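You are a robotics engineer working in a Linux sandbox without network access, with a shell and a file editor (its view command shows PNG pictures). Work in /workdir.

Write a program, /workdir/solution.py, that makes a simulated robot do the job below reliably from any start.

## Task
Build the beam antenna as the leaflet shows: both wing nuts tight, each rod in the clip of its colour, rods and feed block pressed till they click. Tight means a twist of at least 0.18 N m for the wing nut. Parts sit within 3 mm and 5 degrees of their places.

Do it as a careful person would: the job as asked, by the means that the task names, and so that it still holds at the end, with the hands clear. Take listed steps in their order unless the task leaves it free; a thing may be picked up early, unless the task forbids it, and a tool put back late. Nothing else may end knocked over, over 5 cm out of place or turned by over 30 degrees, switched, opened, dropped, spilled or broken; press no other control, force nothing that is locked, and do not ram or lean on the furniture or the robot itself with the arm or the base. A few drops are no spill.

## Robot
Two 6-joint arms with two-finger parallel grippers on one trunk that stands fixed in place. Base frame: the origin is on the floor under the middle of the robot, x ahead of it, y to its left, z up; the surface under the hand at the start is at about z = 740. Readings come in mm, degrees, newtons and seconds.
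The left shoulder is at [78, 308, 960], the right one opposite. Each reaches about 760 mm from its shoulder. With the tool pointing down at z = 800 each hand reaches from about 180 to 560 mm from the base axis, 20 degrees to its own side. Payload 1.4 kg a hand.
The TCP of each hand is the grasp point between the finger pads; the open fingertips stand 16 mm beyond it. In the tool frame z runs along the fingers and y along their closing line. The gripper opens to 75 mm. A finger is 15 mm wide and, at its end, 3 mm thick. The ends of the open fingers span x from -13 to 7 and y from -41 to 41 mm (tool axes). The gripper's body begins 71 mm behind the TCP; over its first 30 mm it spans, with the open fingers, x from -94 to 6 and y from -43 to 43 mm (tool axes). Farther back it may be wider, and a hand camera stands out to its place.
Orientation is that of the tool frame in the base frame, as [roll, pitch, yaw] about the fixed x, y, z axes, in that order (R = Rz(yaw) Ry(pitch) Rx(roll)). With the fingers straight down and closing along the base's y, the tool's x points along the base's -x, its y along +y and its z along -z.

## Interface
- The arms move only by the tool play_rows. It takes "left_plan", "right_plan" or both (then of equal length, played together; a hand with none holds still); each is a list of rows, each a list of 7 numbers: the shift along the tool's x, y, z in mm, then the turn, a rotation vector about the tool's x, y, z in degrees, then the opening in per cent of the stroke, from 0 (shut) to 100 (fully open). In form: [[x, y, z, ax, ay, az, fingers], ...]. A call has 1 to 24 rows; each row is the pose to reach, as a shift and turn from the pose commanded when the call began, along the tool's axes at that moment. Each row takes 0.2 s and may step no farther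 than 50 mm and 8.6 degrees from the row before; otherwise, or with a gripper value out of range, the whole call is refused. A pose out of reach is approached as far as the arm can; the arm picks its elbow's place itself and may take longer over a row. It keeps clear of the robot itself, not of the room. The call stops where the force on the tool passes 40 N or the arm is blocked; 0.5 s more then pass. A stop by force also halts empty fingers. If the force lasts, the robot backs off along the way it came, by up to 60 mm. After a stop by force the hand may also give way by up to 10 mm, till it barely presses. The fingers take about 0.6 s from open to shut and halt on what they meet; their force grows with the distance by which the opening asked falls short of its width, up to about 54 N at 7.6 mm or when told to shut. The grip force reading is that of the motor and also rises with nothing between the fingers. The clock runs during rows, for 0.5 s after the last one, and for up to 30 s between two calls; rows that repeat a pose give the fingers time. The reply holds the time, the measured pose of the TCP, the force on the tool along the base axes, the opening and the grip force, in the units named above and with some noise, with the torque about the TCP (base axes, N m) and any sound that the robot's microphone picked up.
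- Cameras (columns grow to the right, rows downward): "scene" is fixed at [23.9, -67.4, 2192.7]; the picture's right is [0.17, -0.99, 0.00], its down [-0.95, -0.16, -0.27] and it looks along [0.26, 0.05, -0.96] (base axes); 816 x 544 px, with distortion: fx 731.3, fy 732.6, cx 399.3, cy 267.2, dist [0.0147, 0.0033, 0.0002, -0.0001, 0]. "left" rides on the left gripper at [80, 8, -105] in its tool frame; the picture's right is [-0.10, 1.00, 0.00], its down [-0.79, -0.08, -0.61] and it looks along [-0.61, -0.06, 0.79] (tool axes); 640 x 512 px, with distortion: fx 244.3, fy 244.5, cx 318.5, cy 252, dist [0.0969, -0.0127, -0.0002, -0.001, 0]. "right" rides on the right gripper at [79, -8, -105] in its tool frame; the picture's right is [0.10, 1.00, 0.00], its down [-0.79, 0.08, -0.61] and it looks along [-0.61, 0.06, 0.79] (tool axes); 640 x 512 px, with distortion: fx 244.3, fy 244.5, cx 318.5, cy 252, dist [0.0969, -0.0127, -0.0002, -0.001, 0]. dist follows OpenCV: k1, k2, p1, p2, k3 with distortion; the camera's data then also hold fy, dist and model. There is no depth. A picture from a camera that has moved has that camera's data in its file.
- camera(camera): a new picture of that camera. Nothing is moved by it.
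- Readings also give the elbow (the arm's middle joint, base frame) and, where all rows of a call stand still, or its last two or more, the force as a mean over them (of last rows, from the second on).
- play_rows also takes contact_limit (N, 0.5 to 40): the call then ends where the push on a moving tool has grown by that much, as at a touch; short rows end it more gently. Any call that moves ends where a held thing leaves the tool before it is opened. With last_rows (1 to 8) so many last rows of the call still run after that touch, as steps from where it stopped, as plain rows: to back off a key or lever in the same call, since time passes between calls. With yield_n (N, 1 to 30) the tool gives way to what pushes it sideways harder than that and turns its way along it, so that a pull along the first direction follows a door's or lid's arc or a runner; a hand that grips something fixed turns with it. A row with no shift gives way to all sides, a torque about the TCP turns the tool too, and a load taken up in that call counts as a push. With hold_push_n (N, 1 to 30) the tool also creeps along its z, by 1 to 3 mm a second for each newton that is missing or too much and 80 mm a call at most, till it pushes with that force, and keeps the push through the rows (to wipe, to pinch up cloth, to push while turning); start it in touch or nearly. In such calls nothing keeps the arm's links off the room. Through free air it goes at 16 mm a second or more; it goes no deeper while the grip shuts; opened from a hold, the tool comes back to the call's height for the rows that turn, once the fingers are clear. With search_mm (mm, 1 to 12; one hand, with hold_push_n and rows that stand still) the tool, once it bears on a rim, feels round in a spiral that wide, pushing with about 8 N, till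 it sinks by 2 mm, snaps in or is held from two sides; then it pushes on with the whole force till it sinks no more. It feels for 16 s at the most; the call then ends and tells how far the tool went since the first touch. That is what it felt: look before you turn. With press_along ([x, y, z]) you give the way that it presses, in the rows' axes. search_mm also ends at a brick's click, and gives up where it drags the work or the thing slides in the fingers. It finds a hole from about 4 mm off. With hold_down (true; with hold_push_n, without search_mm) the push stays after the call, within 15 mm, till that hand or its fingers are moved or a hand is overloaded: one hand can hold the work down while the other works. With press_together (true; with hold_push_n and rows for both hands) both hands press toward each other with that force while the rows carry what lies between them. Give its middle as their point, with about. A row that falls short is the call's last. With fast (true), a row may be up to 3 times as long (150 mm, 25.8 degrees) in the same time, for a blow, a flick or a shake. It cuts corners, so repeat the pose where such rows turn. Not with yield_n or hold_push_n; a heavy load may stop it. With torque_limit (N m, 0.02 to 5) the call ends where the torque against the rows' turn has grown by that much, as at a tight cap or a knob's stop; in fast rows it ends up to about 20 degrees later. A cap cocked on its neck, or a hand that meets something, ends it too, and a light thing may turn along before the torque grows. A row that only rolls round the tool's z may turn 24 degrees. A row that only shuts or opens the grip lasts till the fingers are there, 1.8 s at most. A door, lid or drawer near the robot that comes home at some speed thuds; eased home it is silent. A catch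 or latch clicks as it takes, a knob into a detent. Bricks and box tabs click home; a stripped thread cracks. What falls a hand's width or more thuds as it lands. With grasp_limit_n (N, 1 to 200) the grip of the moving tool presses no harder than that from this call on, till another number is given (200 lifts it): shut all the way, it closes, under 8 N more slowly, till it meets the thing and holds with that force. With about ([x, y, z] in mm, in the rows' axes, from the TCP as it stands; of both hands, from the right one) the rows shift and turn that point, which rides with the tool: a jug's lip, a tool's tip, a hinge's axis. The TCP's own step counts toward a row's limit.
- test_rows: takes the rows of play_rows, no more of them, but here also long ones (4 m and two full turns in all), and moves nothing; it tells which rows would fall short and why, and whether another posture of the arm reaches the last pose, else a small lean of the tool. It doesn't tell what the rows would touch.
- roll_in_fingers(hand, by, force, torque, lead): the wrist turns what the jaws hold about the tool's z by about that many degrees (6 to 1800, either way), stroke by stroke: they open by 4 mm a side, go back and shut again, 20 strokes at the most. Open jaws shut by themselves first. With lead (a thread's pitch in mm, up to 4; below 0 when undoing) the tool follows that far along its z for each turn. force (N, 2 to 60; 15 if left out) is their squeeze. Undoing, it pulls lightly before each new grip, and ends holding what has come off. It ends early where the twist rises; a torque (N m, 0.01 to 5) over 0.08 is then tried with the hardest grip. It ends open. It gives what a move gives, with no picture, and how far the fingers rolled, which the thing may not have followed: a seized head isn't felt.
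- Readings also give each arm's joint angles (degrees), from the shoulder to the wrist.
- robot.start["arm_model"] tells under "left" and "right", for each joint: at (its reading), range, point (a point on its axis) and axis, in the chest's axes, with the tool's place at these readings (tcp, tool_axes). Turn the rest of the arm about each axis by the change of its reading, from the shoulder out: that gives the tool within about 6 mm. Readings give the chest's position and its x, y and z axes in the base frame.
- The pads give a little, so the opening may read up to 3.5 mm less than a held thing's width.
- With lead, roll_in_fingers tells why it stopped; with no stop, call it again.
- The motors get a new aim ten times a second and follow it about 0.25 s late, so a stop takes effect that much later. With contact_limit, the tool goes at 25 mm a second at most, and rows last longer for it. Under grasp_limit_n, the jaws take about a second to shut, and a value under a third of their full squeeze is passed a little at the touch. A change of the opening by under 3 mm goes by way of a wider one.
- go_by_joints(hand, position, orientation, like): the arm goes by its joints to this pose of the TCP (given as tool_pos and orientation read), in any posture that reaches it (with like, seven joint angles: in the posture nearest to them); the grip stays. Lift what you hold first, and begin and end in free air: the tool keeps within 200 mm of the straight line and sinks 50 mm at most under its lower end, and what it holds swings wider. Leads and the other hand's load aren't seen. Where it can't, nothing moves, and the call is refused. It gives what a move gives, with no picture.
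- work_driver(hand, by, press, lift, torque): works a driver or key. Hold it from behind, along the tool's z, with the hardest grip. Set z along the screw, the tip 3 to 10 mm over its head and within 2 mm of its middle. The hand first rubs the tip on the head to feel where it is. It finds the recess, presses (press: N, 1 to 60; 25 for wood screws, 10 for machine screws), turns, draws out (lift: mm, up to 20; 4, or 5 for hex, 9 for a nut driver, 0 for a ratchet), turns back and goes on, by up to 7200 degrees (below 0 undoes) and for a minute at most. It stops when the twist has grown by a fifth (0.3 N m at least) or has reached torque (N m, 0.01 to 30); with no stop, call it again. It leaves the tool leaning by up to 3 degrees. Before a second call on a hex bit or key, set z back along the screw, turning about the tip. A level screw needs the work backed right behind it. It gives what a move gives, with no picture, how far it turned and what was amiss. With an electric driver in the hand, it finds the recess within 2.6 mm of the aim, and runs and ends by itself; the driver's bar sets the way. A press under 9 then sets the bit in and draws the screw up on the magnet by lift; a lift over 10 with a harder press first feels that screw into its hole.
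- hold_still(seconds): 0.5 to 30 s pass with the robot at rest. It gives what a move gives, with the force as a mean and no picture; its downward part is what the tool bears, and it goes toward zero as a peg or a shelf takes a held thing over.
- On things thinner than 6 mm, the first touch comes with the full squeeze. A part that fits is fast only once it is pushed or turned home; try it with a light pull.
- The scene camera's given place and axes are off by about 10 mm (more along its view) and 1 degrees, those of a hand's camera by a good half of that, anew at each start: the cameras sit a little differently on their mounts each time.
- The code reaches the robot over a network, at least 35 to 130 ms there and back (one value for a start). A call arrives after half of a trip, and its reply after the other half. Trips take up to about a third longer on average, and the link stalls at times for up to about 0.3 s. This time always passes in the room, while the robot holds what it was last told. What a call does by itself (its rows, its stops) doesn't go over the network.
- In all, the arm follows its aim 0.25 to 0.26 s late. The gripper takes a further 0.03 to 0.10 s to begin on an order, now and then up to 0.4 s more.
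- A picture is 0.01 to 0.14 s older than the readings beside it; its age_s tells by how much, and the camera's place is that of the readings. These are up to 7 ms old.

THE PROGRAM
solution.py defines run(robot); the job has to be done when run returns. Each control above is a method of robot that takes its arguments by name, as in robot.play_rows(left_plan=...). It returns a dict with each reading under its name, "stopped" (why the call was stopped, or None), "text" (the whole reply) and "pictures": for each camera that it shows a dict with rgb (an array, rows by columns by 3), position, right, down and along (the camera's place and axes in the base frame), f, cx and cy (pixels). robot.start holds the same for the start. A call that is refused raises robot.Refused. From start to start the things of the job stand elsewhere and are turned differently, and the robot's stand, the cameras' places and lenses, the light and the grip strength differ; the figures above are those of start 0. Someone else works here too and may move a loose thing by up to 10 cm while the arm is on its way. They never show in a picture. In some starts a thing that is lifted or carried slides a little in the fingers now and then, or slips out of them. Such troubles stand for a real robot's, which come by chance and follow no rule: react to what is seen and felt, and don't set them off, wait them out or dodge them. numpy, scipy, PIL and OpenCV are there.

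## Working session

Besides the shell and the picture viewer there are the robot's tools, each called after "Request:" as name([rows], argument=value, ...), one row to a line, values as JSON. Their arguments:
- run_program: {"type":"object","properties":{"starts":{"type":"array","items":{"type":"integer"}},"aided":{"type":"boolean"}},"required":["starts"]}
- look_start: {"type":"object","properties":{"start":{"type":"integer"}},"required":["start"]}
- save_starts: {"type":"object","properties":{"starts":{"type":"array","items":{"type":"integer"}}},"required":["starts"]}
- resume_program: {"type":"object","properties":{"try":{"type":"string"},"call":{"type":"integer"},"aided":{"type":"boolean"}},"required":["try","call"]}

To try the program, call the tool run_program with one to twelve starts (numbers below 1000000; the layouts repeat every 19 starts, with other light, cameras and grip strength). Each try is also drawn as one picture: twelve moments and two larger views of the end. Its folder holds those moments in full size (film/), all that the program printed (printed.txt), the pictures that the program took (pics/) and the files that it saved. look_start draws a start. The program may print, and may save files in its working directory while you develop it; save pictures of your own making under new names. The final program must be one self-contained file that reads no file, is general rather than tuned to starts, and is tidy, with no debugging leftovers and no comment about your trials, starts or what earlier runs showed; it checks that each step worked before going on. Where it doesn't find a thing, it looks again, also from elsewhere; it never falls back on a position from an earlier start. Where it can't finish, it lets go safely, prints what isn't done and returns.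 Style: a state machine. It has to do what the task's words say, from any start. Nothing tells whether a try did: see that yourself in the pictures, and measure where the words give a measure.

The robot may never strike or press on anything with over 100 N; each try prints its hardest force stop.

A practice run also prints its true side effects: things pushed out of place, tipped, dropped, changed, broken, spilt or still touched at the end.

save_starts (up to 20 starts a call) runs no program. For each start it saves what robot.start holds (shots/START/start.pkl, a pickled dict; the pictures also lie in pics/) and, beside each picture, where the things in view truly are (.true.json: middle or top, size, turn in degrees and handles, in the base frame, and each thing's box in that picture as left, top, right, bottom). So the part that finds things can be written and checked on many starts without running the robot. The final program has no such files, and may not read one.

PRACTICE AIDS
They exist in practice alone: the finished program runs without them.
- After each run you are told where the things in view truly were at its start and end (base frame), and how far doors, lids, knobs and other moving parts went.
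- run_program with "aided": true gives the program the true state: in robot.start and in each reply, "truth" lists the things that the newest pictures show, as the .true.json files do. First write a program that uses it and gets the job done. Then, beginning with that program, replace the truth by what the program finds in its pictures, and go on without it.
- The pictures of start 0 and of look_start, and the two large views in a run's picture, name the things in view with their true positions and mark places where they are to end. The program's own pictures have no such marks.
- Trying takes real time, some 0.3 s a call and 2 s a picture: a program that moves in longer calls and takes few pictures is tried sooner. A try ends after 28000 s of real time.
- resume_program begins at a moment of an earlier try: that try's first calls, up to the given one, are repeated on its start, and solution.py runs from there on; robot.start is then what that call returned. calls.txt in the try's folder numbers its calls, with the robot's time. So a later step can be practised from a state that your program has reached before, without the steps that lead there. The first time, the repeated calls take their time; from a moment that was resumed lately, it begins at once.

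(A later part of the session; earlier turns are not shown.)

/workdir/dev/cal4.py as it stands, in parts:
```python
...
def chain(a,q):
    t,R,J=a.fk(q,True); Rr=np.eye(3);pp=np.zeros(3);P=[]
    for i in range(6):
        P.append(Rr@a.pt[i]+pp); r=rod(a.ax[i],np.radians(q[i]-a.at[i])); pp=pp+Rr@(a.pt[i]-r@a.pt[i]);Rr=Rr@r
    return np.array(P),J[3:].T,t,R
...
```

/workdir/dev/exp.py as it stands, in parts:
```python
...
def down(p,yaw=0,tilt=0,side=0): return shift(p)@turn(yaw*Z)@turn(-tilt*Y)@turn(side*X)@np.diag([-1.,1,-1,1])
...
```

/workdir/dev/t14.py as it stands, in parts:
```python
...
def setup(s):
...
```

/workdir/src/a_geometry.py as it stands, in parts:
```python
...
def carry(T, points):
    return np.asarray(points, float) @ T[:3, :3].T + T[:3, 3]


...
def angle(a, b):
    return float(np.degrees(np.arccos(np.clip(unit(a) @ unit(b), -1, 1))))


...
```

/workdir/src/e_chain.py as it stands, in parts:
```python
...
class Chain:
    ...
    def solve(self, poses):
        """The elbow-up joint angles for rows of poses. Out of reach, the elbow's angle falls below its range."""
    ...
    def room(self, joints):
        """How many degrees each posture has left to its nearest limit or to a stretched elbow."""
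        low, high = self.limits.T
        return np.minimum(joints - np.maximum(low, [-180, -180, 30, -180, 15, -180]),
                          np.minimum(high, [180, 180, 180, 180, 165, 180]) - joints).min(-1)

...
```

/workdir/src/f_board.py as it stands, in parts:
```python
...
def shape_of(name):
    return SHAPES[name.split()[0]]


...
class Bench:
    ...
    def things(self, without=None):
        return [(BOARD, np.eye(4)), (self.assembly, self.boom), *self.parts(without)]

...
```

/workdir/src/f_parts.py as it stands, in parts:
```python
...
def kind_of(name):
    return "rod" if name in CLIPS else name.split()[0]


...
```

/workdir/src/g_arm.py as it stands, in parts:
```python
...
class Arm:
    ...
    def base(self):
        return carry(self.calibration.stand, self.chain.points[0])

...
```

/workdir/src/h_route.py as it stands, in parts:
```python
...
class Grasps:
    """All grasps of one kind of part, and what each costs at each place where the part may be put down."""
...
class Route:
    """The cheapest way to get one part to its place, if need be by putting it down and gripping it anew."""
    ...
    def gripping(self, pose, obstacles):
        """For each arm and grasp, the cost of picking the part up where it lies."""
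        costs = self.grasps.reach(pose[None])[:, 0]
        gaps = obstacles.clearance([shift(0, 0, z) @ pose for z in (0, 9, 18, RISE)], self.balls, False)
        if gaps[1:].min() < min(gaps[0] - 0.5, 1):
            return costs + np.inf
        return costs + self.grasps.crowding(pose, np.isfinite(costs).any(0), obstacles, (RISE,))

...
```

```bash
cd /workdir; cat src/h_route.py; cat dev/t14.py dev/load.py dev/exp.py dev/e11.py dev/truth.py
```

```text
# ---------------------------------------------------------------------------- grips and routes

ORDER = ["bracket", "nut 1", "nut 2", "black", "white", "feed", "brown", "red", "orange", "yellow", "green", "blue"]
NUT_SEAT, SOCKET_FLOOR = 791.0, 24.6
GRIP_ANGLES = wrap(np.arange(0, 360, 10))
SPARE_OPENING = 12.0


def seats(name, stud=None):
    """The poses in the boom's frame in which a part is in its place; for a nut, set on its stud."""
    if kind_of(name) == "nut":
        return np.array([shift(0, STUDS[int(name[-1]) - 1], STUD_TOP) @ turn(yaw * Z) for yaw in range(0, 360, 15)])
    y, z = {"bracket": (np.mean(STUDS), 0), "feed": (CLIPS["white"], SOCKET_FLOOR)}.get(name) or (CLIPS[name], 0)
    return np.array([shift(0, y, BOOM_TOP + z) @ turn(yaw * Z) for yaw in (90, -90)])


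@dataclasses.dataclass
class Grip:
    """A way to hold a part, which may be turned about the closing line."""
    closing: np.ndarray
    point: tuple
    in_tool: tuple
    width: float
    floor: float
    angles: list
    risk: float = 0.0
    mounting_risk: float = 0.0
    lean: int = 0

    def pose(self, degrees, side=1):
        """The tool's pose in the part's frame, with the fingertips kept above the floor height."""
        along = turn(degrees * self.closing)[:3, :3] @ -Z
        T = frame(cross(side * self.closing, along), along, self.point) @ shift(-np.array(self.in_tool, float))
        lowest = carry(T, np.vstack(finger_rings(self.width, 1)[:2]))[:, 2].min()
        return T @ shift(0, 0, -max(0, self.floor - lowest) / -along[2]) if abs(degrees) <= 55 else T


ANY, UPRIGHT, UP_OR_DOWN = [(0, 180)], [(0, 50)], [(0, 50), (130, 180)]
GRIPS = {
    "rod": [Grip(X, (0, 0, 15.8), (0, 0, 10), 20, 9.5, UP_OR_DOWN),
            Grip(Y, (0, 0, 15.8), (11, 0, 11), 28, 4, ANY, 0.3, 0.9, 1),
            Grip(Y, (0, 0, 15.8), (1, 0, 20.3), 28, 0, ANY, 0.6, 0.9, 1),
            Grip(Y, (0, 0, 15.8), (-10, 0, 16), 28, 0, ANY, 0.6, 0.9, 1)],
    "feed": [Grip(X, (0, 0, 15), (0, 0, 11), 20, 8.5, ANY, 0, 0, 1),
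             Grip(Y, (0, 0, 15), (0, 0, 12), 30, 8.5, ANY, 0.05, 0.05, 1)],
    "nut": [Grip(X, (0, 0, 15), (0, 0, 12), 31.6, 9, ANY, 0, 0, 2),
            Grip(Y, (0, 0, 6), (0.5, 0, 13), 12, 2.2, UP_OR_DOWN, 0.3, 0.3)],
    "bracket": [Grip(X, (0, 0, 9), (0, 0, 12), 18.5, 5.2, UPRIGHT),
                Grip(Y, (0, 0, 6), (0, 0, 11), 35.8, 1.7, ANY, 0.2, 0.2, 2)]}


class Grasps:
    """All grasps of one kind of part, and what each costs at each place where the part may be put down."""

    def __init__(self, kind, arms):
        self.arms, self.shape = arms, model(kind)
        rows = list(itertools.product(GRIPS[kind], (1, -1), GRIP_ANGLES))
        self.grips, self.angles = [grip for grip, _, _ in rows], np.array([a for _, _, a in rows])
        self.poses = np.array([grip.pose(a, side) for grip, side, a in rows])
        self.widths = np.array([grip.width for grip in self.grips])
        longest = Obstacles([SHAPES["black" if kind == "rod" else kind].cloud])
        self.risks = np.array([
            grip.risk if any(low <= abs(a) <= high for low, high in grip.angles)
            and longest.clearance(T, hand_balls(round(grip.width + 6)), False)[0] > -0.5 else np.inf
            for (grip, _, a), T in zip(rows, self.poses)])
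        lying = [laid(kind, turn(yaw * Z) @ rest @ shift(-CORES[kind]))
                 for k, rest in enumerate(RESTS[kind][:1 if kind == "bracket" else 2])
                 for yaw in range(0, 360 if k else 180, 15)]
        self.places = np.array([shift(x, y, 0) @ T for x in (-165, -130, -95, -60, 60, 100)
                                for y in np.linspace(-280, 280, 9) for T in lying])
        self.table = None

    def reach(self, poses):
        """For each arm, pose of the part and grasp: a cost that grows as the joints near their limits."""
        tools = poses[:, None] @ self.poses
        tilt = np.degrees(np.arccos(np.clip(-tools[..., 2, 2], -1, 1)))
        costs = np.full((len(self.arms), *tilt.shape), np.inf, np.float32)
        for cost, arm in zip(costs, self.arms):
            usable = (tilt < 56) & np.isfinite(self.risks)
            cost[usable] = arm.strain(tools[usable]) + (tilt[usable] / 70) ** 2
        return costs + self.risks.astype(np.float32)

    def staging(self):
        if self.table is None:
            self.table = np.concatenate([self.reach(some) for some in np.array_split(self.places, 18)], axis=1)
            body = hand_balls(40)[hand_balls(40)[:, 3] > 11]
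            tools = self.places[:len(self.places) // 54, None] @ self.poses
            lowest = (tools[..., 2, :3] @ body[:, :3].T + tools[..., 2, 3:] - body[:, 3]).min(-1)
            self.table[:, np.tile(lowest < MAT + 1, (54, 1))] = np.inf
        return self.table

    def crowding(self, pose, wanted, obstacles, path):
        """A cost for each wanted grasp of the part at this pose that grows as the hand comes near other things."""
        costs = np.full(len(self.poses), np.inf, np.float32)
        for width in np.unique(self.widths[wanted]):
            some = wanted & (self.widths == width)
            costs[some] = tightness(pose @ self.poses[some], width, obstacles, path)
        return costs

    def leaned(self, costs):
        """The costs of putting the part down, given that it may be let go leaning a little."""
        families = costs.reshape(*costs.shape[:-1], -1, len(GRIP_ANGLES))
        limits = np.array([grip.lean for grip in self.grips[::len(GRIP_ANGLES)]])[:, None]
        options = [np.roll(families, step, -1) + np.where(abs(step) <= limits, 0.35 * abs(step), np.inf).astype(np.float32)
                   for step in range(-limits.max(), limits.max() + 1)]
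        return np.min(options, axis=0).reshape(costs.shape)


def tightness(tools, width, obstacles, rises):
    """A cost for tool poses, and the ways to and from them, that grows as the hand comes near other things."""
    balls = hand_balls(round(width + SPARE_OPENING))
    tips, rest = balls[balls[:, 2] > 0], balls[balls[:, 2] <= 0]
    gaps = np.minimum(obstacles.clearance(tools, tips) + 2, obstacles.clearance(tools, rest))
    for moved in (tools @ shift(0, 0, -14), tools @ shift(0, 0, -BACK_OFF), *(shift(0, 0, z) @ tools for z in rises)):
        if (free := gaps > 1).any():
            gaps[free] = np.minimum(gaps[free], obstacles.clearance(moved[free], balls))
    return np.where(gaps > 1.5, 0.15 * np.maximum(0, 6 - gaps), np.inf)


class Route:
    """The cheapest way to get one part to its place, if need be by putting it down and gripping it anew."""

    HOP = 1.0

    def __init__(self, grasps, bench, name, coming=()):
        self.grasps, self.name, self.shape = grasps, name, shape_of(name)
        self.now = bench.obstacles(name)
        self.later = bench.obstacles(name, [(shape_of(key), bench.boom @ seats(key)[0]) for key in coming])
        self.seats, self.balls = bench.boom @ seats(name), part_balls(name, np.eye(4))
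        costs = grasps.reach(self.seats)
        if kind_of(name) == "nut":
            costs = np.maximum.reduce([np.roll(costs, k, 1) for k in range(5)])
        for k, seat in enumerate(self.seats):
            wanted = np.isfinite(costs[:, k]).any(0) & (abs(grasps.angles) <= 50)
            costs[:, k] += grasps.crowding(seat, wanted, self.later, (14, RISE))
        self.finish = costs.min(1) + [grip.mounting_risk for grip in grasps.grips]
        self.places = None

    def gripping(self, pose, obstacles):
        """For each arm and grasp, the cost of picking the part up where it lies."""
        costs = self.grasps.reach(pose[None])[:, 0]
        gaps = obstacles.clearance([shift(0, 0, z) @ pose for z in (0, 9, 18, RISE)], self.balls, False)
        if gaps[1:].min() < min(gaps[0] - 0.5, 1):
            return costs + np.inf
        return costs + self.grasps.crowding(pose, np.isfinite(costs).any(0), obstacles, (RISE,))

    def stage(self):
        """Finds the free places for putting the part down."""
        if self.places is None:
            places, table = self.grasps.places, self.grasps.staging()
            balls = np.c_[thinned(self.shape.cloud, 14), np.full(len(thinned(self.shape.cloud, 14)), 5.0)]
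            gaps = np.min([self.later.clearance(shift(0, 0, z) @ places, balls, False) for z in (0, 22)], axis=0)
            free = (gaps > 5) & np.isfinite(table).any((0, 2))
            self.places, self.checked = places[free], np.zeros(free.sum(), bool)
            self.table = table[:, free] + (0.01 * (Obstacles.FAR - gaps[free]))[:, None].astype(np.float32)

    def values(self):
        """What remains to be done from each place, and from each arm and grasp by way of a put-down."""
        putting, holding = self.grasps.leaned(self.table), self.finish
        for _ in range(3):
            lying = (self.table + holding[:, None].astype(np.float32)).min((0, 2), initial=np.inf) + self.HOP
            onward = (putting + lying[:, None]).min(1, initial=np.inf)
            holding = np.minimum(self.finish, onward)
        return lying, onward, putting

    def check(self, place):
        """Adds the cost of crowding at a place; tells whether that had been done before."""
        if self.checked[place]:
            return True
        wanted = np.isfinite(self.table[:, place]).any(0)
        self.table[:, place] += self.grasps.crowding(self.places[place], wanted, self.later, (RISE,))
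        self.checked[place] = True
        return False

    def holds_good(self, place, lying, onward, putting):
        """Whether all places on the way on from this one have been checked."""
        for _ in range(3):
            if not self.check(place):
                return False
            costs = self.table[:, place] + np.minimum(self.finish, onward)
            arm, grasp = np.unravel_index(costs.argmin(), costs.shape)
            if self.finish[arm, grasp] <= onward[arm, grasp]:
                break
            place = (putting[arm, :, grasp] + lying).argmin()
        return True

    def first_grasp(self, pose, mounting=True, obstacles=None):
        """The cost of the best route from where the part lies, with its first arm and grasp."""
        start = self.gripping(pose, obstacles or self.now)
        costs = start + (self.finish if mounting else np.inf)
        if np.isfinite(start).any() and costs.min() > start.min() + self.HOP + 0.4:
            self.stage()
            for _ in range(120 if len(self.places) else 0):
                lying, onward, putting = self.values()
                round_about = start + onward
                arm, grasp = np.unravel_index(round_about.argmin(), start.shape)
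                if round_about.min() >= costs.min():
                    break
                if self.holds_good((putting[arm, :, grasp] + lying).argmin(), lying, onward, putting):
                    costs = np.minimum(costs, round_about)
                    break
        arm, grasp = np.unravel_index(costs.argmin(), costs.shape)
        return float(costs.min()), self.grasps.arms[arm], grasp
from t6 import *
class Fake:
    def __init__(s,k): s.start=pickle.load(open(f'/workdir/shots/{k}/start.pkl','rb'))
def setup(s):
    T,b=layout(s); bench=Bench(); R=Fake(s); arms=[Arm(R,h,bench) for h in('left','right')]
    for a in arms: a.calibration=Calibration(a.chain,shift(-b),a.mount)
    f=f'/workdir/dev/found{s}.pkl'
    if os.path.exists(f'/workdir/runs/022_start{s}') and not os.path.exists(f):
        vs=loadviews('022_start%d'%s)[2:]
        for v in vs: v.odd=None
        pickle.dump({n:r.pose for n,r in find_parts(vs,ORDER,Bench())[0].items() if r.score>.55},open(f,'wb'))
    F=pickle.load(open(f,'rb')) if os.path.exists(f) else {}
    k=0
    for t in T:
        n=nm(t)
        if not n: continue
        P=shift(t['centre'])@turn(t['yaw']*Z)@shift(-shape_of(n).middle)
        if t['tilt']>3:
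            c=[Q for m,Q in F.items() if m.split()[0]==n and norm(carry(Q,shape_of(n).middle)-t['centre'])<4 and abs(angle(Q[:3,2],Z)-t['tilt'])<9]
            P=c[0] if c else laid(kind_of(n),P@turn(t['tilt']*Y,shape_of(n).middle))
        if n=='nut': k+=1; n=f'nut {k}'
        bench.loose[n]=P
    return bench,arms
if __name__=='__main__':
  for s in map(int,sys.argv[1:]):
    bench,arms=setup(s); t0=time.time(); G={k:Grasps(k,arms) for k in RESTS}; out=[]
    for n in ORDER:
        r=Route(G[kind_of(n)],bench,n); c,a,g=r.first_grasp(bench.loose[n]); gr=G[kind_of(n)]
        why=''
        if not np.isfinite(c): why='!'+('R' if not np.isfinite(gr.reach(bench.loose[n][None])).any() else 'G' if not np.isfinite(r.gripping(bench.loose[n],r.now)).any() else 'M' if not np.isfinite(r.finish).any() else 'P')
        out.append(f"{n[:3]}:{c:.1f}{a.side[0]}{g//72}/{gr.angles[g]}{why}"+('' if r.places is None else f"[{r.checked.sum()}]"))
        bench.mount(n,seats(n)[0]@shift(0,0,-6.2*('nut' in n)))
    print(s,round(time.time()-t0),*out,flush=True)
import os
os.environ.setdefault('OPENBLAS_NUM_THREADS','1')
import glob as _g, pickle, json, time, sys
for _f in sorted(_g.glob('/workdir/src/*.py')): exec(compile(open(_f).read(),_f,'exec'))
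np.set_printoptions(precision=2,suppress=True,linewidth=170)
from mont import mont
def draw(view,items,scale=2,crop=None,others=(),gain=1.0):
    im=cv2.cvtColor(view.rgb,cv2.COLOR_RGB2BGR)
    if gain!=1: im=(255*(im/255.)**(1/gain)).astype(np.uint8)
    x0,y0,x1,y1=crop or (0,0,im.shape[1],im.shape[0])
    im=cv2.warpAffine(im,np.array([[scale,0,-x0*scale+(scale-1)/2],[0,scale,-y0*scale+(scale-1)/2]],float),(int((x1-x0)*scale),int((y1-y0)*scale)),flags=cv2.INTER_CUBIC)
    for k,(s,T) in enumerate(items):
        i=view.visible(s,T,[o for o in list(items)+list(others) if o[1] is not T])
        P=carry(T,s.outline(carry(inverse(T),view.pose[:3,3]))[0][i])
        for u,v in (view.pixels(P)-[x0,y0]+.5)*scale-.5:
            cv2.circle(im,(int(u*8),int(v*8)),7,[(255,0,255),(0,255,0),(0,255,255),(0,0,255),(255,255,0)][k%5],-1,cv2.LINE_AA,3)
    return im
def around(view,p,r=50):
    u,v=view.pixels(np.array([p],float))[0]; return (int(u)-r,int(v)-r,int(u)+r,int(v)+r)
def logviews(run):
    log=pickle.load(open(f'/workdir/runs/{run}/log.pkl','rb')); out=[]; last=None
    for n,r in log:
        if n=='pic':
            for c,p in r['pictures'].items():
                v=View(p); v.hand=c; v.reading=last; v.given=v.pose.copy(); out.append(v)
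        elif 'left_tool_pos' in r: last=r
    return out
"""harness for experiments"""
from load import *
import traceback
class Rec:
    """records the calls"""
    def __init__(s,robot): s.r=robot; s.start=robot.start; s.Refused=robot.Refused; s.n=0; s.f=open('log.txt','w'); s.calls=[]; s.truth=robot.start.get('truth'); s.t=0
    def __getattr__(s,name):
        def call(**k):
            r=getattr(s.r,name)(**k); s.n+=1; s.t=r.get('t',s.t)
            if r.get('truth'): s.truth=r['truth']
            s.calls.append((name,k,{a:b for a,b in r.items() if a!='pictures'})); return r
        return call
    def log(s,*a): print(f'[{s.n} {s.t}]',*a,file=s.f,flush=True)
    def save(s): pickle.dump(s.calls,open('calls.pkl','wb'))
def down(p,yaw=0,tilt=0,side=0): return shift(p)@turn(yaw*Z)@turn(-tilt*Y)@turn(side*X)@np.diag([-1.,1,-1,1])
def pack(v):
    return dict(png=cv2.imencode('.png',v.rgb)[1],lens=v.lens,dist=v.dist,pose=v.pose,blind=np.packbits(v.blind),**{k:getattr(v,k) for k in('found','tool','surprise','note') if hasattr(v,k)})
def unpack(d):
    v=View.__new__(View); v.__dict__.update(d); v.rgb=cv2.imdecode(d['png'],1); v.blind=np.unpackbits(d['blind']).reshape(v.rgb.shape[:2])>0; v.smooth=None; return v
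def loadviews(run):
    out=[]
    with open(f'/workdir/runs/{run}/views.pkl','rb') as f:
        while True:
            try: out.append(unpack(pickle.load(f)))
            except EOFError: return out
def keep(v,note=None):
    v.note=note
    with open('views.pkl','ab') as f: pickle.dump(pack(v),f)
    return v
def wrapper(f):
    def run(robot):
        R=Rec(robot)
        try: f(R)
        except Exception: R.log(traceback.format_exc()); print(traceback.format_exc()[-600:])
        R.save(); print('cpu',round(time.process_time()),'t',R.t)
    return run
def checkpoint(R,name,arms,**more):
    rob={h:a.robot for h,a in arms.items()}
    for a in arms.values(): a.robot=None; a.reply={k:v for k,v in a.reply.items() if k!='pictures'}
    pickle.dump((R.n,arms,more),open(f'/workdir/dev/cp_{name}.pkl','wb')); print('checkpoint',name,R.n)
    for h,a in arms.items(): a.robot=rob[h]
def restore(R,name):
    n,arms,more=pickle.load(open(f'/workdir/dev/cp_{name}.pkl','rb')); R.n=n
    for a in arms.values(): a.robot=R
    return arms,more
def things(R):
    """bench poses (upright parts) from the truth"""
    T={}
    for t in R.start['truth']: T.setdefault(t['name'],[]).append(t)
    b=np.array(T['antenna boom'][0]['centre'])*[1,1,0]; out={}
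    for k,L in T.items():
        n=k.split()[0] if 'rod' in k else {'mast bracket':'bracket','wing nut':'nut','purple feed block':'feed'}.get(k)
        for i,t in enumerate(L):
            if n: out[n+(str(i) if n=='nut' else '')]=shift(np.array(t['centre'])-b)@turn(t['yaw']*Z)@shift(0,0,-t['size'][2]/2)
    return out,b
def tell(R,name,b):
    return [((np.array(t['centre'])-b).tolist(),t['yaw'],t['tilt']) for t in R.truth if name in t['name']]
def said(r): return {k:v for k,v in r.items() if not k.startswith(('left_','right_','chest','truth','text','pictures','left joints','right joints'))}
def grasp(c,closing,tilt,depth):
    """tool pose in the part frame"""
    y=np.array(closing,float); T=frame(cross(y,-Z),-Z,c)
    return T@turn(tilt*Y*-1)@shift(0,0,depth-16)
def lifted(a,goal,lift=12,pace=.8,**k):
    q=a.solve(goal)[0]; s=np.linspace(0,1,30)[1:,None]
    a.travel(a.joints+(q-a.joints)*(s*s*(3-2*s))+np.sin(np.pi*s)*[0,-lift,lift/3,0,0,0],pace,**k)
def pick(R,a,shape,P,G,width,others=()):
    lifted(a,P@G@shift(0,0,-45),opening=width+18,rest=2)
    v=keep(a.look(),'pre'); P2,f,_=fit(shape,P,[v],[4,4,.5,1,1,5],(10,6,3,2)); R.log('seen',round(f,2),difference(P2,P)); P=P2
    a.slide(P@G,.35); off=a.settle(P@G,1.,3,height=1.2); R.log('at',off)
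    a.grip(0,4); R.log('grip',a.opening,a.reply[a.side+'_finger_force'],a.force)
    H=inverse(a.pose)@P; H=shift(0,-carry(H,G[:3,3]+G[:3,2]*16)[1],0)@H
    a.slide(shift(0,0,45)@a.pose,.4,rest=2)
    return inhand(R,a,shape,H)[0]
def inhand(R,a,shape,H,note='held',scene=FIXTURE):
    v=a.look(scene,held=(shape,H)); blind=v.blind; hide_hand(v,v.tool,a.opening,1)
    pose=v.pose; v.pose=a.calibration.mount
    H2,f,I=fit(shape,H,[v],[2,.5,1.5,1,4,1.5],(6,4,2,2)); v.pose=pose; R.log('in hand',round(f,2),difference(H2@shift(shape.middle),H@shift(shape.middle)),'fixture',round(v.found,2),v.surprise)
    keep(v,(note,H2)); return H2,v
def boomfit(R,v,B,others,shape=BOOM):
    B2,f,I=fit(shape,B,[v],[1,1.5,.3,.1,.3,.2],(4,2,2),others,pivot=v.tool[:3,3]); R.log('boom',round(f,2),carry(B2,v.tool[:3,3])-v.tool[:3,3]); return B2
from exp import *
def main(R):
    bench=Bench(); arms={h:Arm(R,h,bench) for h in('left','right')}
    vs={c:View(p) for c,p in R.start['pictures'].items()}
    for h,a in arms.items(): hide_hand(vs[h],read_pose(R.start,h),a.opening,14)
    stand=find_stand(list(vs.values()))
    for h,a in arms.items():
        a.calibration=Calibration(a.chain,stand,a.mount); a.study_fingers([R.start['pictures'][h]],a.opening)
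        v=keep(a.look(R.start['pictures'][h]),(h,'start')); R.log(h,v.found,v.surprise)
    for a in sorted(arms.values(),key=lambda a:-a.sign*a.reply[a.side+'_tool_pos'][1]): a.jump(a.parking)
    middle=np.mean([a.base[1] for a in arms.values()])
    for a in arms.values():
        ys=[y for y in (400,240,80,-80,-240,-400) if (y-middle)*a.sign>0][::a.sign]
        targets=[np.array([x,y,MAT]) for x,row in ((-150,ys),(70,ys[::-1])) for y in row]
        pics=[]
        for k,t in enumerate(targets):
            q=a.viewpoint(t,885)
            if q is None: R.log('none',t); continue
            a.transit(q,45 if k<len(ys) else 10); pics.append(a.picture())
            if len(pics)==len(ys): R.log('fingers',a.study_fingers(pics,a.opening)); pics=[pics[-1]]; last=pics.pop()
            else: last=pics[-1]
            v=keep(a.look(last),(a.side,k)); R.log(a.side,t,a.pose[:3,3],round(v.found,2),v.surprise,carry(bench.boom,BOOM.middle)-BOOM.middle)
        a.transit(a.parking,75)
    checkpoint(R,'survey%d'%int(os.getcwd().split('start')[-1]),arms,bench=bench)
run=wrapper(main)
import glob,json,numpy as np
def layout(s):
    """things of a start in the bench frame, and the bench origin"""
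    T={}
    for k in (s%19,s%19+19):
        for f in glob.glob(f'/workdir/shots/{k}/pics/*.true.json'):
            for t in json.load(open(f))['things']:
                if not any(u['name']==t['name'] and np.abs(np.subtract(u['centre'],t['centre'])).max()<15 for u in T.values()): T[len(T)]=t
    T=list(T.values()); b=np.array([t for t in T if t['name']=='antenna boom'][0]['centre'])*[1,1,0]
    return [dict(t,centre=np.array(t['centre'])-b) for t in T],b
```

```bash
cd /workdir; cat dev/e8.py dev/e10.py dev/t6.py dev/t8.py; ls runs | tail -5; ls start0/pics; time python dev/t14.py 1 2 4 9
```

```text
from exp import *
def strokes(a,N,tilts=(0,15,-15,30,-30),most=200):
    best=None
    for y,z in ((X,10),(-X,10),(Y,3),(-Y,3)):
        for t in tilts:
            G=grasp([0,0,z+4],y,t,4); q=a.solve([N@turn(-w*Z)@G for w in range(0,most+1,5)])
            ok=(a.chain.room(q)>5)&np.r_[True,abs(np.diff(q,axis=0)).max(1)<30]; run=5*(np.argmin(np.r_[ok,False])-1)
            score=run-abs(t)-20*abs(y[1])
            if best is None or score>best[0]: best=score,run,G,(44 if y[0] else 24),t
    return best[1:]
def main(R):
    arms,m=restore(R,'roll'); b,B,N,G=[m[k] for k in 'b B N G'.split()]; a=arms['left']; S=SHAPES['nut']
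    ASM=joined([(BOOM,np.eye(4)),(SHAPES['bracket'],shift(0,189,BOOM_TOP)@turn(90*Z))])
    scene=joined([(BOARD,np.eye(4)),(ASM,B)])
    for k in range(20):
        run,G,wide,t=strokes(a,N)
        a.slide(shift(0,0,18)@a.pose,.5,opening=wide,rest=0); swing(a,shift(0,0,18)@N@G,.95,rest=1)
        v=keep(a.look(scene,[(S,N)])); N2,f,_=fit(S,N,[v],[1,1,.3,.3,.3,8],(5,3,2)); R.log('nut',round(f,2),N2[:3,3],round(heading(N2[:3,0]),1),run,t,wide)
        N=shift(N2[:3,3])@turn(heading(N2[:3,0])*Z)
        a.slide(N@G,.3,rest=0); R.log('at',difference(a.pose,N@G))
        a.grip(0,3); w=a.opening
        path=a.solve([N@turn(-i*Z)@G for i in np.r_[2,np.linspace(6,run-3,int(run/8)+1),run]])
        try: a.play(path+a.lead(path),torque_limit=.25)
        except Trouble as e: R.log(e)
        R.log('stroke',k,w,a.opening,difference(a.pose,N@turn(-run*Z)@G),a.force,a.torque,a.slack,said(a.reply))
        v=keep(a.look(scene,[(S,N)])); t=tell(R,'nut',b)[0]; R.log(t,tell(R,'boom',b))
        N=shift(0,0,t[0][2]-9.7-N[2,3])@N@turn((t[1]-heading(N[:3,0]))*Z)
        if a.reply['stopped']: break
        a.grip(wide,1)
    checkpoint(R,'tight',arms,b=b,B=B,N=N,G=G)
run=wrapper(main)
from exp import *
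from e4 import options
def press(R,a,T,H,forces,rows=3):
    q=a.solve(T)
    for F in forces:
        aim=q[0]+a.effort(q,-F*Z,H[:3,3])[0]+a.lead(a.solve(shift(0,0,-3)@T))[0]*.5
        a.play([a.aim+(aim-a.aim)*(i+1)/rows for i in range(rows)]); R.log('press',F,difference(a.pose@H,T@H),a.force,a.opening,said(a.reply))
def main(R):
    arms,m=restore(R,'bracket'); P,b=m['P'],m['b']; a=arms['left']
    items=[(BOOM,np.eye(4)),(SHAPES['bracket'],shift(0,189,BOOM_TOP)@turn(90*Z))]; B=np.eye(4)
    for name in ('brown','orange','green'):
        ASM=joined(items); scene=joined([(BOARD,np.eye(4)),(ASM,B)])
        S=SHAPES[name]; rod=P[name]; best=None
        for y,t,G in options(a,rod,(X,-X),[0,0,16],6):
            for w in (90,-90):
                goal=shift(0,CLIPS[name],BOOM_TOP)@turn(w*Z); r=a.chain.room(a.solve([goal@G,shift(0,0,40)@goal@G])).min()
                if r>3 and (best is None or abs(t)<best[0]): best=abs(t),t,G,goal
        if best is None: R.log('none',name); continue
        _,t,G,goal=best; R.log(name,t)
        H=pick(R,a,S,rod,G,20); a.slide(shift(0,0,40)@a.pose,.6,rest=0)
        lifted(a,shift(0,0,45)@goal@inverse(H),rest=2)
        T=shift(0,0,14)@B@goal@inverse(H); a.slide(T,.25,rest=2)
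        H,v=inhand(R,a,S,H,scene=scene); B=boomfit(R,v,B,[(S,v.tool@H)],ASM)
        T=shift(0,0,12)@B@goal@inverse(H); R.log('settle',a.settle(T,.6,5,H[:3,3]))
        H,v=inhand(R,a,S,H,scene=scene); R.log('off',difference(a.pose@H,B@goal))
        if name=='brown': checkpoint(R,'rod',arms,P=P,b=b,H=H,B=B,goal=goal)
        T=B@goal@inverse(H); a.slide(shift(0,0,4)@T,.1); R.log('down',difference(a.pose@H,B@goal),a.force,said(a.reply))
        press(R,a,T,H,(3,6,10,15,20,25,30)); H,v=inhand(R,a,S,H,scene=scene); R.log(tell(R,name,b))
        press(R,a,T,H,(10,0)); a.grip(34); a.slide(a.pose@shift(0,0,-50),.4,rest=2); v=keep(a.look(scene),'after'); R.log(tell(R,name,b),tell(R,'boom',b))
        items.append((S,goal))
run=wrapper(main)
from exp import *
from truth import layout
def nm(t):
    k=t['name']; return k.split()[0] if 'rod' in k else {'mast bracket':'bracket','wing nut':'nut','purple feed block':'feed'}.get(k)
def best_views(views,p,n=4):
    w=[filled([v],p+np.array([[0,0,12],[8,0,12],[-8,0,12],[0,8,12],[0,-8,12.]]))[1].mean() for v in views]
    return [views[i] for i in np.argsort(w)[::-1][:n] if w[i]>0.1*max(w)]
if __name__=='__main__':
  for s in map(int,sys.argv[1:]):
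    vs=loadviews('022_start%d'%s)[2:]; T=[t for t in layout(s)[0] if nm(t)]; t0=time.time()
    for v in vs: mark_odd(v,[(FIXTURE,np.eye(4))])
    spots=likely_spots(vs,AREA); print(s,len(spots),time.time()-t0)
    for p in spots:
        t=min(T,key=lambda t:norm((t['centre']-p)[:2])); d=norm((t['centre']-p)[:2])
        V=best_views(vs,p); g=guesses(V,p,list(RESTS))
        print(p[:2],nm(t),round(d),t['yaw'],t['tilt'],'|',' '.join(f"{k}:{sc:.2f}({heading(P[:3,0]):.0f},{angle(P[:3,2],Z):.0f})" for sc,k,P in g[:4]))
    print(time.time()-t0)
from t6 import *
NAMES=['bracket','nut 1','nut 2','feed',*CLIPS]
for s in map(int,sys.argv[1:]):
    vs=loadviews('022_start%d'%s)[2:]; T=[t for t in layout(s)[0] if nm(t)]; t0=time.time()
    for v in vs: v.odd=None
    bench=pickle.load(open(f'cp_survey{s}.pkl','rb'))[2]['bench']
    found,left=find_parts(vs,NAMES,bench); out=[]
    for n in NAMES:
        r=found.get(n)
        if r is None: out.append(n+':MISS'); continue
        d,t=min(((norm(carry(r.pose,shape_of(n).middle)-t['centre']),t['tilt']) for t in T if nm(t)==r.name))
        if not r.sure or d>1.7 or abs(t-angle(r.pose[:3,2],Z))>4: out.append(f"{n}:{r.score:.2f}/{r.margin:.2f} d{d:.1f} t{t:.0f}/{angle(r.pose[:3,2],Z):.0f}")
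    print(s,round(time.time()-t0),len(left),' | '.join(out),flush=True)
022_start5
022_start6
022_start7
022_start8
022_start9
000_left.json
000_left.png
000_right.json
000_right.png
000_scene.json
000_scene.png
1 2 bra:0.4l0/-30 nut:1.4l1/-20 nut:0.7r0/40 bla:1.3l0/30 whi:0.5r0/-20 fee:0.9r1/-40 bro:infl0/0!G red:2.9r1/-50[21] ora:1.2l0/0[1] yel:0.0r0/-10 gre:1.1l0/0[1] blu:1.7r1/20
2 3 bra:0.2r0/20 nut:1.3r0/10[1] nut:0.2r0/-20 bla:0.7r0/40 whi:0.0r0/-10 fee:infl0/0!P[120] bro:2.0l0/-10[1] red:0.0r0/0 ora:infl0/0!G yel:infl0/0!G gre:0.2r0/-20 blu:0.0r0/0
4 2 bra:0.2l0/20 nut:infl0/0!G nut:0.2l0/20 bla:0.2l0/-20 whi:0.7r0/-40 fee:0.7r0/-40 bro:2.6l0/30[2] red:0.4r0/30 ora:1.8l1/0[1] yel:2.2r1/40[0] gre:1.5l0/20[2] blu:1.3r0/-40
9 4 bra:0.0l0/0 nut:infl0/0!G nut:0.0l0/0 bla:4.1l1/-90[57] whi:0.7r0/40 fee:1.1r1/-40 bro:1.1l0/-40 red:1.9r1/30 ora:2.8r1/-50[24] yel:0.0r0/-10 gre:1.7l0/20[2] blu:infl0/0!G
real	0m12.613s
user	0m12.432s
sys	0m0.102s
```

View /workdir/start0/pics/000_scene.png

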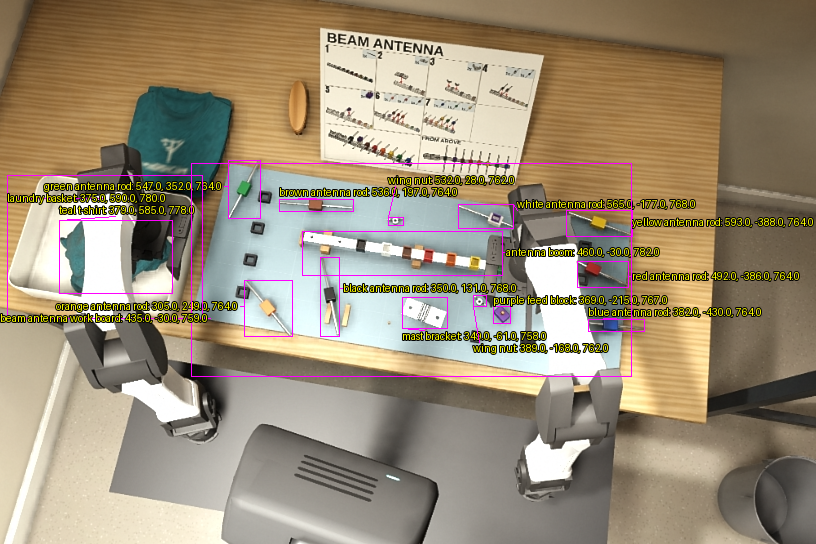

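```bash
cd /workdir; cat > dev/t15.py <<'EOF'
from t14 import *
# feasibility of every part at the start, with top view
ims=[]
for s in map(int,sys.argv[1:]):
    bench,arms=setup(s); G={k:Grasps(k,arms) for k in RESTS}; out=[]
    im=np.full((340,660,3),255,np.uint8); px=lambda p:np.c_[330-p[:,1]*.66,160-p[:,0]*.66].round().astype(np.int32)
    for sh,P in bench.things():
        for c in sh.corners: cv2.polylines(im,[cv2.convexHull(px(carry(P,c)))],True,(150,150,150),1)
    for a in arms: cv2.putText(im,'%d,%d'%tuple(a.base[:2]),(int(px(a.base[None])[0,0])-40,335),0,.45,(0,0,0),1)
    for n in ORDER:
        gr=G[kind_of(n)]; r=Route(gr,bench,n); P=bench.loose[n]; c=r.gripping(P,r.now); nf=np.isfinite(c).sum()
        col=(0,0,255) if nf==0 else (0,140,255) if c.min()>1 else (0,130,0)
        for cc in shape_of(n).corners: cv2.polylines(im,[cv2.convexHull(px(carry(P,cc)))],True,col,1)
        u,v=px(P[None,:3,3])[0]; cv2.putText(im,f"{n[:3]}{n[-1] if 'nut' in n else ''} {angle(P[:3,2],Z):.0f}",(u+8,v-8),0,.42,col,1)
        if c.min()>1: out.append(f"{n}:{c.min():.1f}/{nf}@{P[:2,3].round()}")
    cv2.putText(im,str(s),(5,20),0,.7,(0,0,0),2); ims.append(im); print(s,*out,flush=True)
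while len(ims)%3: ims.append(ims[0]*0)
cv2.imwrite('/workdir/v/lay.png',np.vstack([np.hstack(ims[i:i+3]) for i in range(0,len(ims),3)]))
EOF
python dev/t15.py 1 2 4 9 10 11 12 13 14 15 16 17 18
```

```text
1 brown:inf/0@[163. 317.]
2 orange:inf/0@[178. 332.]
4 nut 1:inf/0@[35. 43.]
9 nut 1:inf/0@[119.  58.]
10 nut 1:inf/0@[-203.   68.]
11
12 nut 2:inf/0@[ 44. 131.] black:1.4/1@[119. 201.]
13 brown:inf/0@[132. 249.]
14
15 yellow:inf/0@[  74. -366.]
16 nut 2:inf/0@[85. 82.] brown:inf/0@[166. 320.]
17 blue:1.8/1@[ 174. -358.]
18 green:1.0/2@[ 98. 112.]
```

View /workdir/v/lay.png

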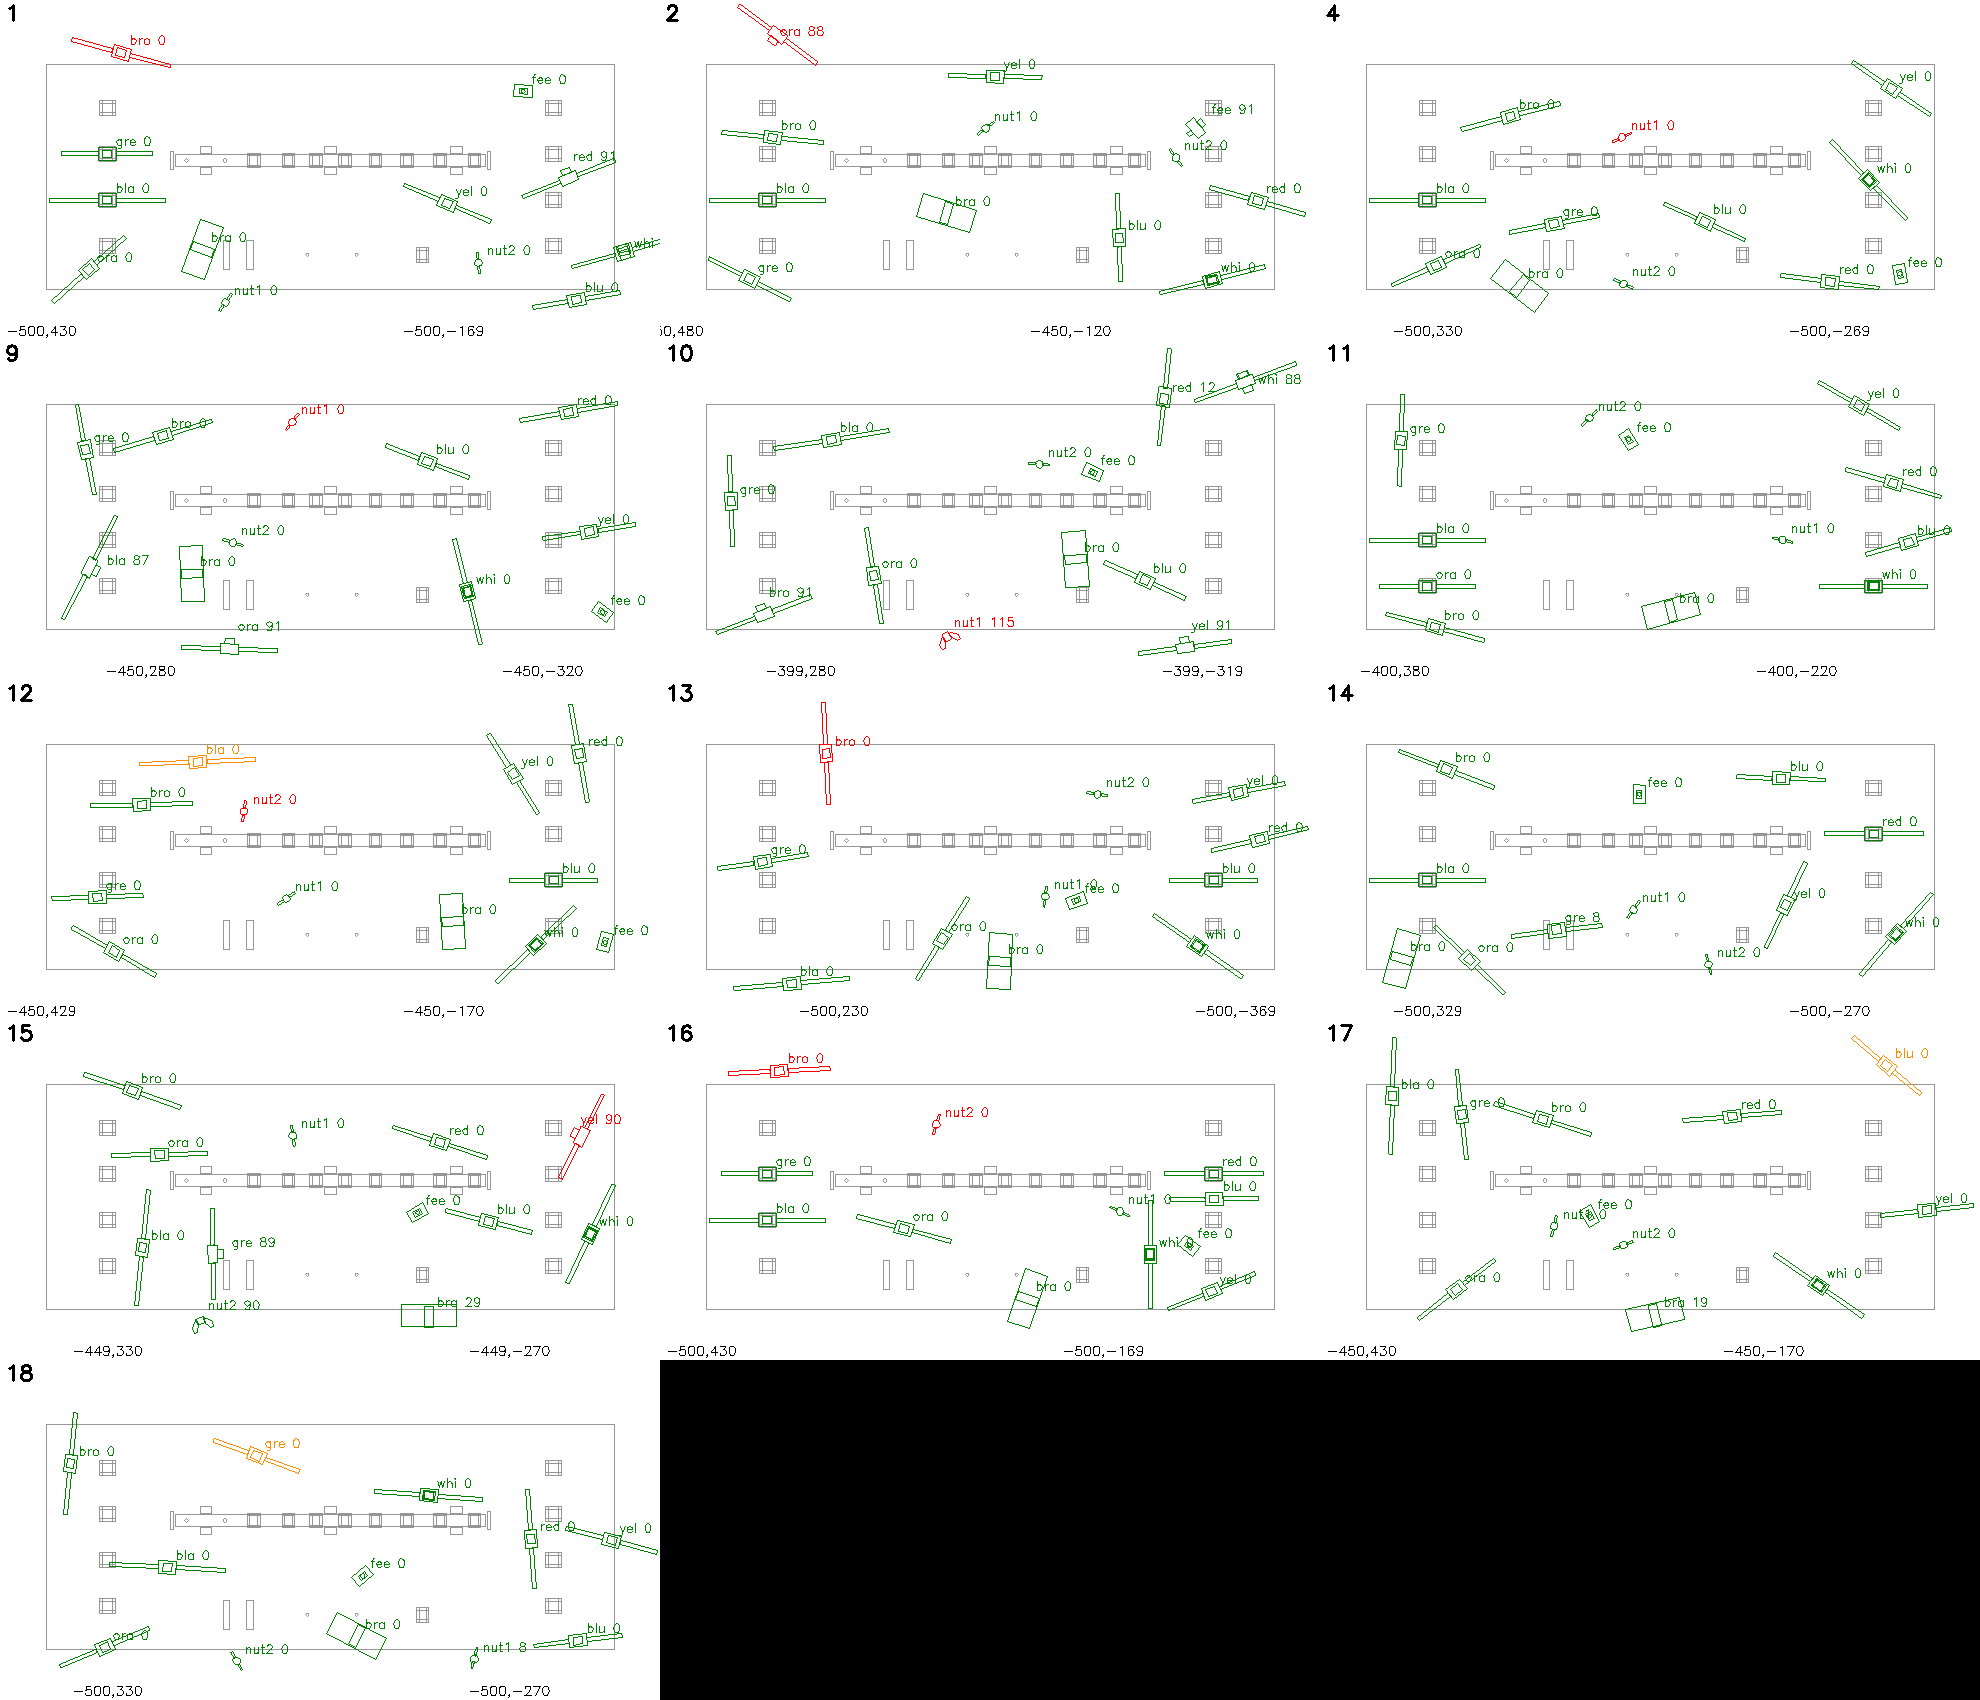

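```bash
cd /workdir; cat > dev/t16.py <<'EOF'
from t14 import *
bench,arms=setup(9); a=arms[0]; print(a.chain.limits.T, a.chain.points.round(), a.chain.wrist, a.chain.home[:3,3])
for z in (762,790,830):
  for th in (0,10,20,25,30,35,40,45,50):
    d=np.arange(300,800,2.); P=np.array([down(a.base*[1,1,0]+[r,0,z],0,th) for r in d]); q=a.solve(P); lo,hi=a.chain.limits.T
    raw=np.minimum(q-lo,hi-q).min(1); rm=a.chain.room(q)
    print(z,th,'hard',d[raw>0].max(),'room0',d[rm>0].max(),'room4',d[rm>4].max(),q[raw>0][-1].round(),q[rm>4][-1].round())
EOF
python dev/t16.py; ls runs/018*/film runs/018*/ | head -40
```

```text
[[-148.  -88.    2.  -88.    2. -118.]
 [ 173.  118.  175.   88.  178.  118.]] [[  60.  300.  919.]
 [  78.  309.  960.]
 [ 102.  322. 1223.]
 [ 322.  439. 1261.]
 [ 358.  458. 1187.]
 [ 323.  440. 1152.]] [ 322.76  439.32 1187.06] [ 278.9  440.8 1020.7]
762 0 hard 498.0 room0 484.0 room4 482.0 [-0. 85.  2. 81. 90. -0.] [-0. 75. 35. 70. 90. -0.]
762 10 hard 540.0 room0 526.0 room4 524.0 [-0. 85.  2. 71. 90. -0.] [-0. 75. 35. 61. 90. -0.]
762 20 hard 582.0 room0 570.0 room4 566.0 [-0. 85.  3. 61. 90. -0.] [-0. 75. 35. 50. 90. -0.]
762 25 hard 604.0 room0 590.0 room4 588.0 [-0. 86.  2. 55. 90. -0.] [-0. 76. 35. 45. 90. -0.]
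762 30 hard 624.0 room0 612.0 room4 608.0 [-0. 86.  3. 50. 90. -0.] [-0. 76. 35. 39. 90. -0.]
762 35 hard 644.0 room0 632.0 room4 628.0 [-0. 87.  4. 44. 90. -0.] [-0. 77. 36. 33. 90. -0.]
762 40 hard 664.0 room0 650.0 room4 648.0 [-0. 88.  2. 38. 90. -0.] [-0. 78. 35. 27. 90. -0.]
762 45 hard 682.0 room0 668.0 room4 666.0 [-0. 90.  3. 32. 90. -0.] [-0. 79. 35. 21. 90. -0.]
762 50 hard 698.0 room0 686.0 room4 682.0 [-0. 91.  4. 25. 90. -0.] [-0. 80. 36. 14. 90. -0.]
790 0 hard 494.0 room0 482.0 room4 478.0 [-0. 82.  4. 84. 90. -0.] [-0. 71. 36. 73. 90. -0.]
790 10 hard 536.0 room0 524.0 room4 520.0 [-0. 82.  3. 74. 90. -0.] [-0. 71. 35. 64. 90. -0.]
790 20 hard 578.0 room0 566.0 room4 564.0 [-0. 82.  5. 64. 90. -0.] [-0. 72. 34. 54. 90. -0.]
790 25 hard 600.0 room0 588.0 room4 584.0 [-0. 83.  4. 59. 90. -0.] [-0. 72. 36. 47. 90. -0.]
790 30 hard 622.0 room0 608.0 room4 606.0 [-0. 83.  3. 53. 90. -0.] [-0. 73. 35. 42. 90. -0.]
790 35 hard 642.0 room0 630.0 room4 626.0 [-0. 84.  3. 47. 90. -0.] [-0. 73. 36. 36. 90. -0.]
790 40 hard 662.0 room0 650.0 room4 646.0 [-0. 85.  3. 41. 90. -0.] [-0. 75. 35. 30. 90. -0.]
790 45 hard 680.0 room0 668.0 room4 666.0 [-0. 87.  5. 35. 90. -0.] [-0. 77. 34. 24. 90. -0.]
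790 50 hard 698.0 room0 686.0 room4 682.0 [-0. 88.  4. 28. 90. -0.] [-0. 77. 36. 17. 90. -0.]
830 0 hard 480.0 room0 474.0 room4 472.0 [-0. 76. 18. 87. 90. -0.] [-0. 68. 34. 78. 90. -0.]
830 10 hard 528.0 room0 516.0 room4 512.0 [-0. 77.  4. 79. 90. -0.] [-0. 66. 36. 68. 90. -0.]
830 20 hard 572.0 room0 558.0 room4 556.0 [-0. 78.  3. 68. 90. -0.] [-0. 67. 35. 58. 90. -0.]
830 25 hard 594.0 room0 580.0 room4 578.0 [-0. 78.  3. 63. 90. -0.] [-0. 68. 35. 53. 90. -0.]
830 30 hard 616.0 room0 602.0 room4 600.0 [-0. 79.  2. 57. 90. -0.] [-0. 69. 34. 47. 90. -0.]
830 35 hard 636.0 room0 624.0 room4 620.0 [-0. 80.  4. 51. 90. -0.] [-0. 69. 36. 40. 90. -0.]
830 40 hard 656.0 room0 644.0 room4 642.0 [-0. 81.  5. 45. 90. -0.] [-0. 71. 34. 35. 90. -0.]
830 45 hard 676.0 room0 664.0 room4 660.0 [-0. 82.  5. 39. 90. -0.] [-0. 71. 36. 28. 90. -0.]
830 50 hard 696.0 room0 682.0 room4 680.0 [-0. 84.  2. 33. 90. -0.] [-0. 73. 35. 22. 90. -0.]
runs/018_start0/:
calls.pkl
calls.txt
film
film.png
log.txt
pics
printed.txt
solution.py
views.pkl

runs/018_start0/film:
00_170s.png
01_188s.png
02_209s.png
03_237s.png
04_269s.png
05_304s.png
06_322s.png
07_360s.png
08_400s.png
09_444s.png
10_494s.png
11_542s.png
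```

```bash
cd /workdir; python -c "
from PIL import Image; import glob
for f in sorted(glob.glob('runs/018_start0/film/*'))[:1]+['runs/018_start0/film.png']: print(f,Image.open(f).size)
"; ls runs/022_start2/film runs/022_start2/pics | head -40
```

```text
runs/018_start0/film/00_170s.png (640, 400)
runs/018_start0/film.png (1280, 1000)
runs/022_start2/film:
00_0s.png
01_5s.png
02_12s.png
03_12s.png
04_18s.png
05_25s.png
06_30s.png
07_36s.png
08_41s.png
09_41s.png
10_47s.png
11_47s.png

runs/022_start2/pics:
000_left.json
000_left.png
000_right.json
000_right.png
000_scene.json
000_scene.png
005_left.json
005_left.png
008_left.json
008_left.png
010_left.json
010_left.png
013_left.json
013_left.png
017_right.json
017_right.png
019_right.json
019_right.png
022_right.json
022_right.png
024_right.json
024_right.png
027_right.json
027_right.png
029_right.json
```

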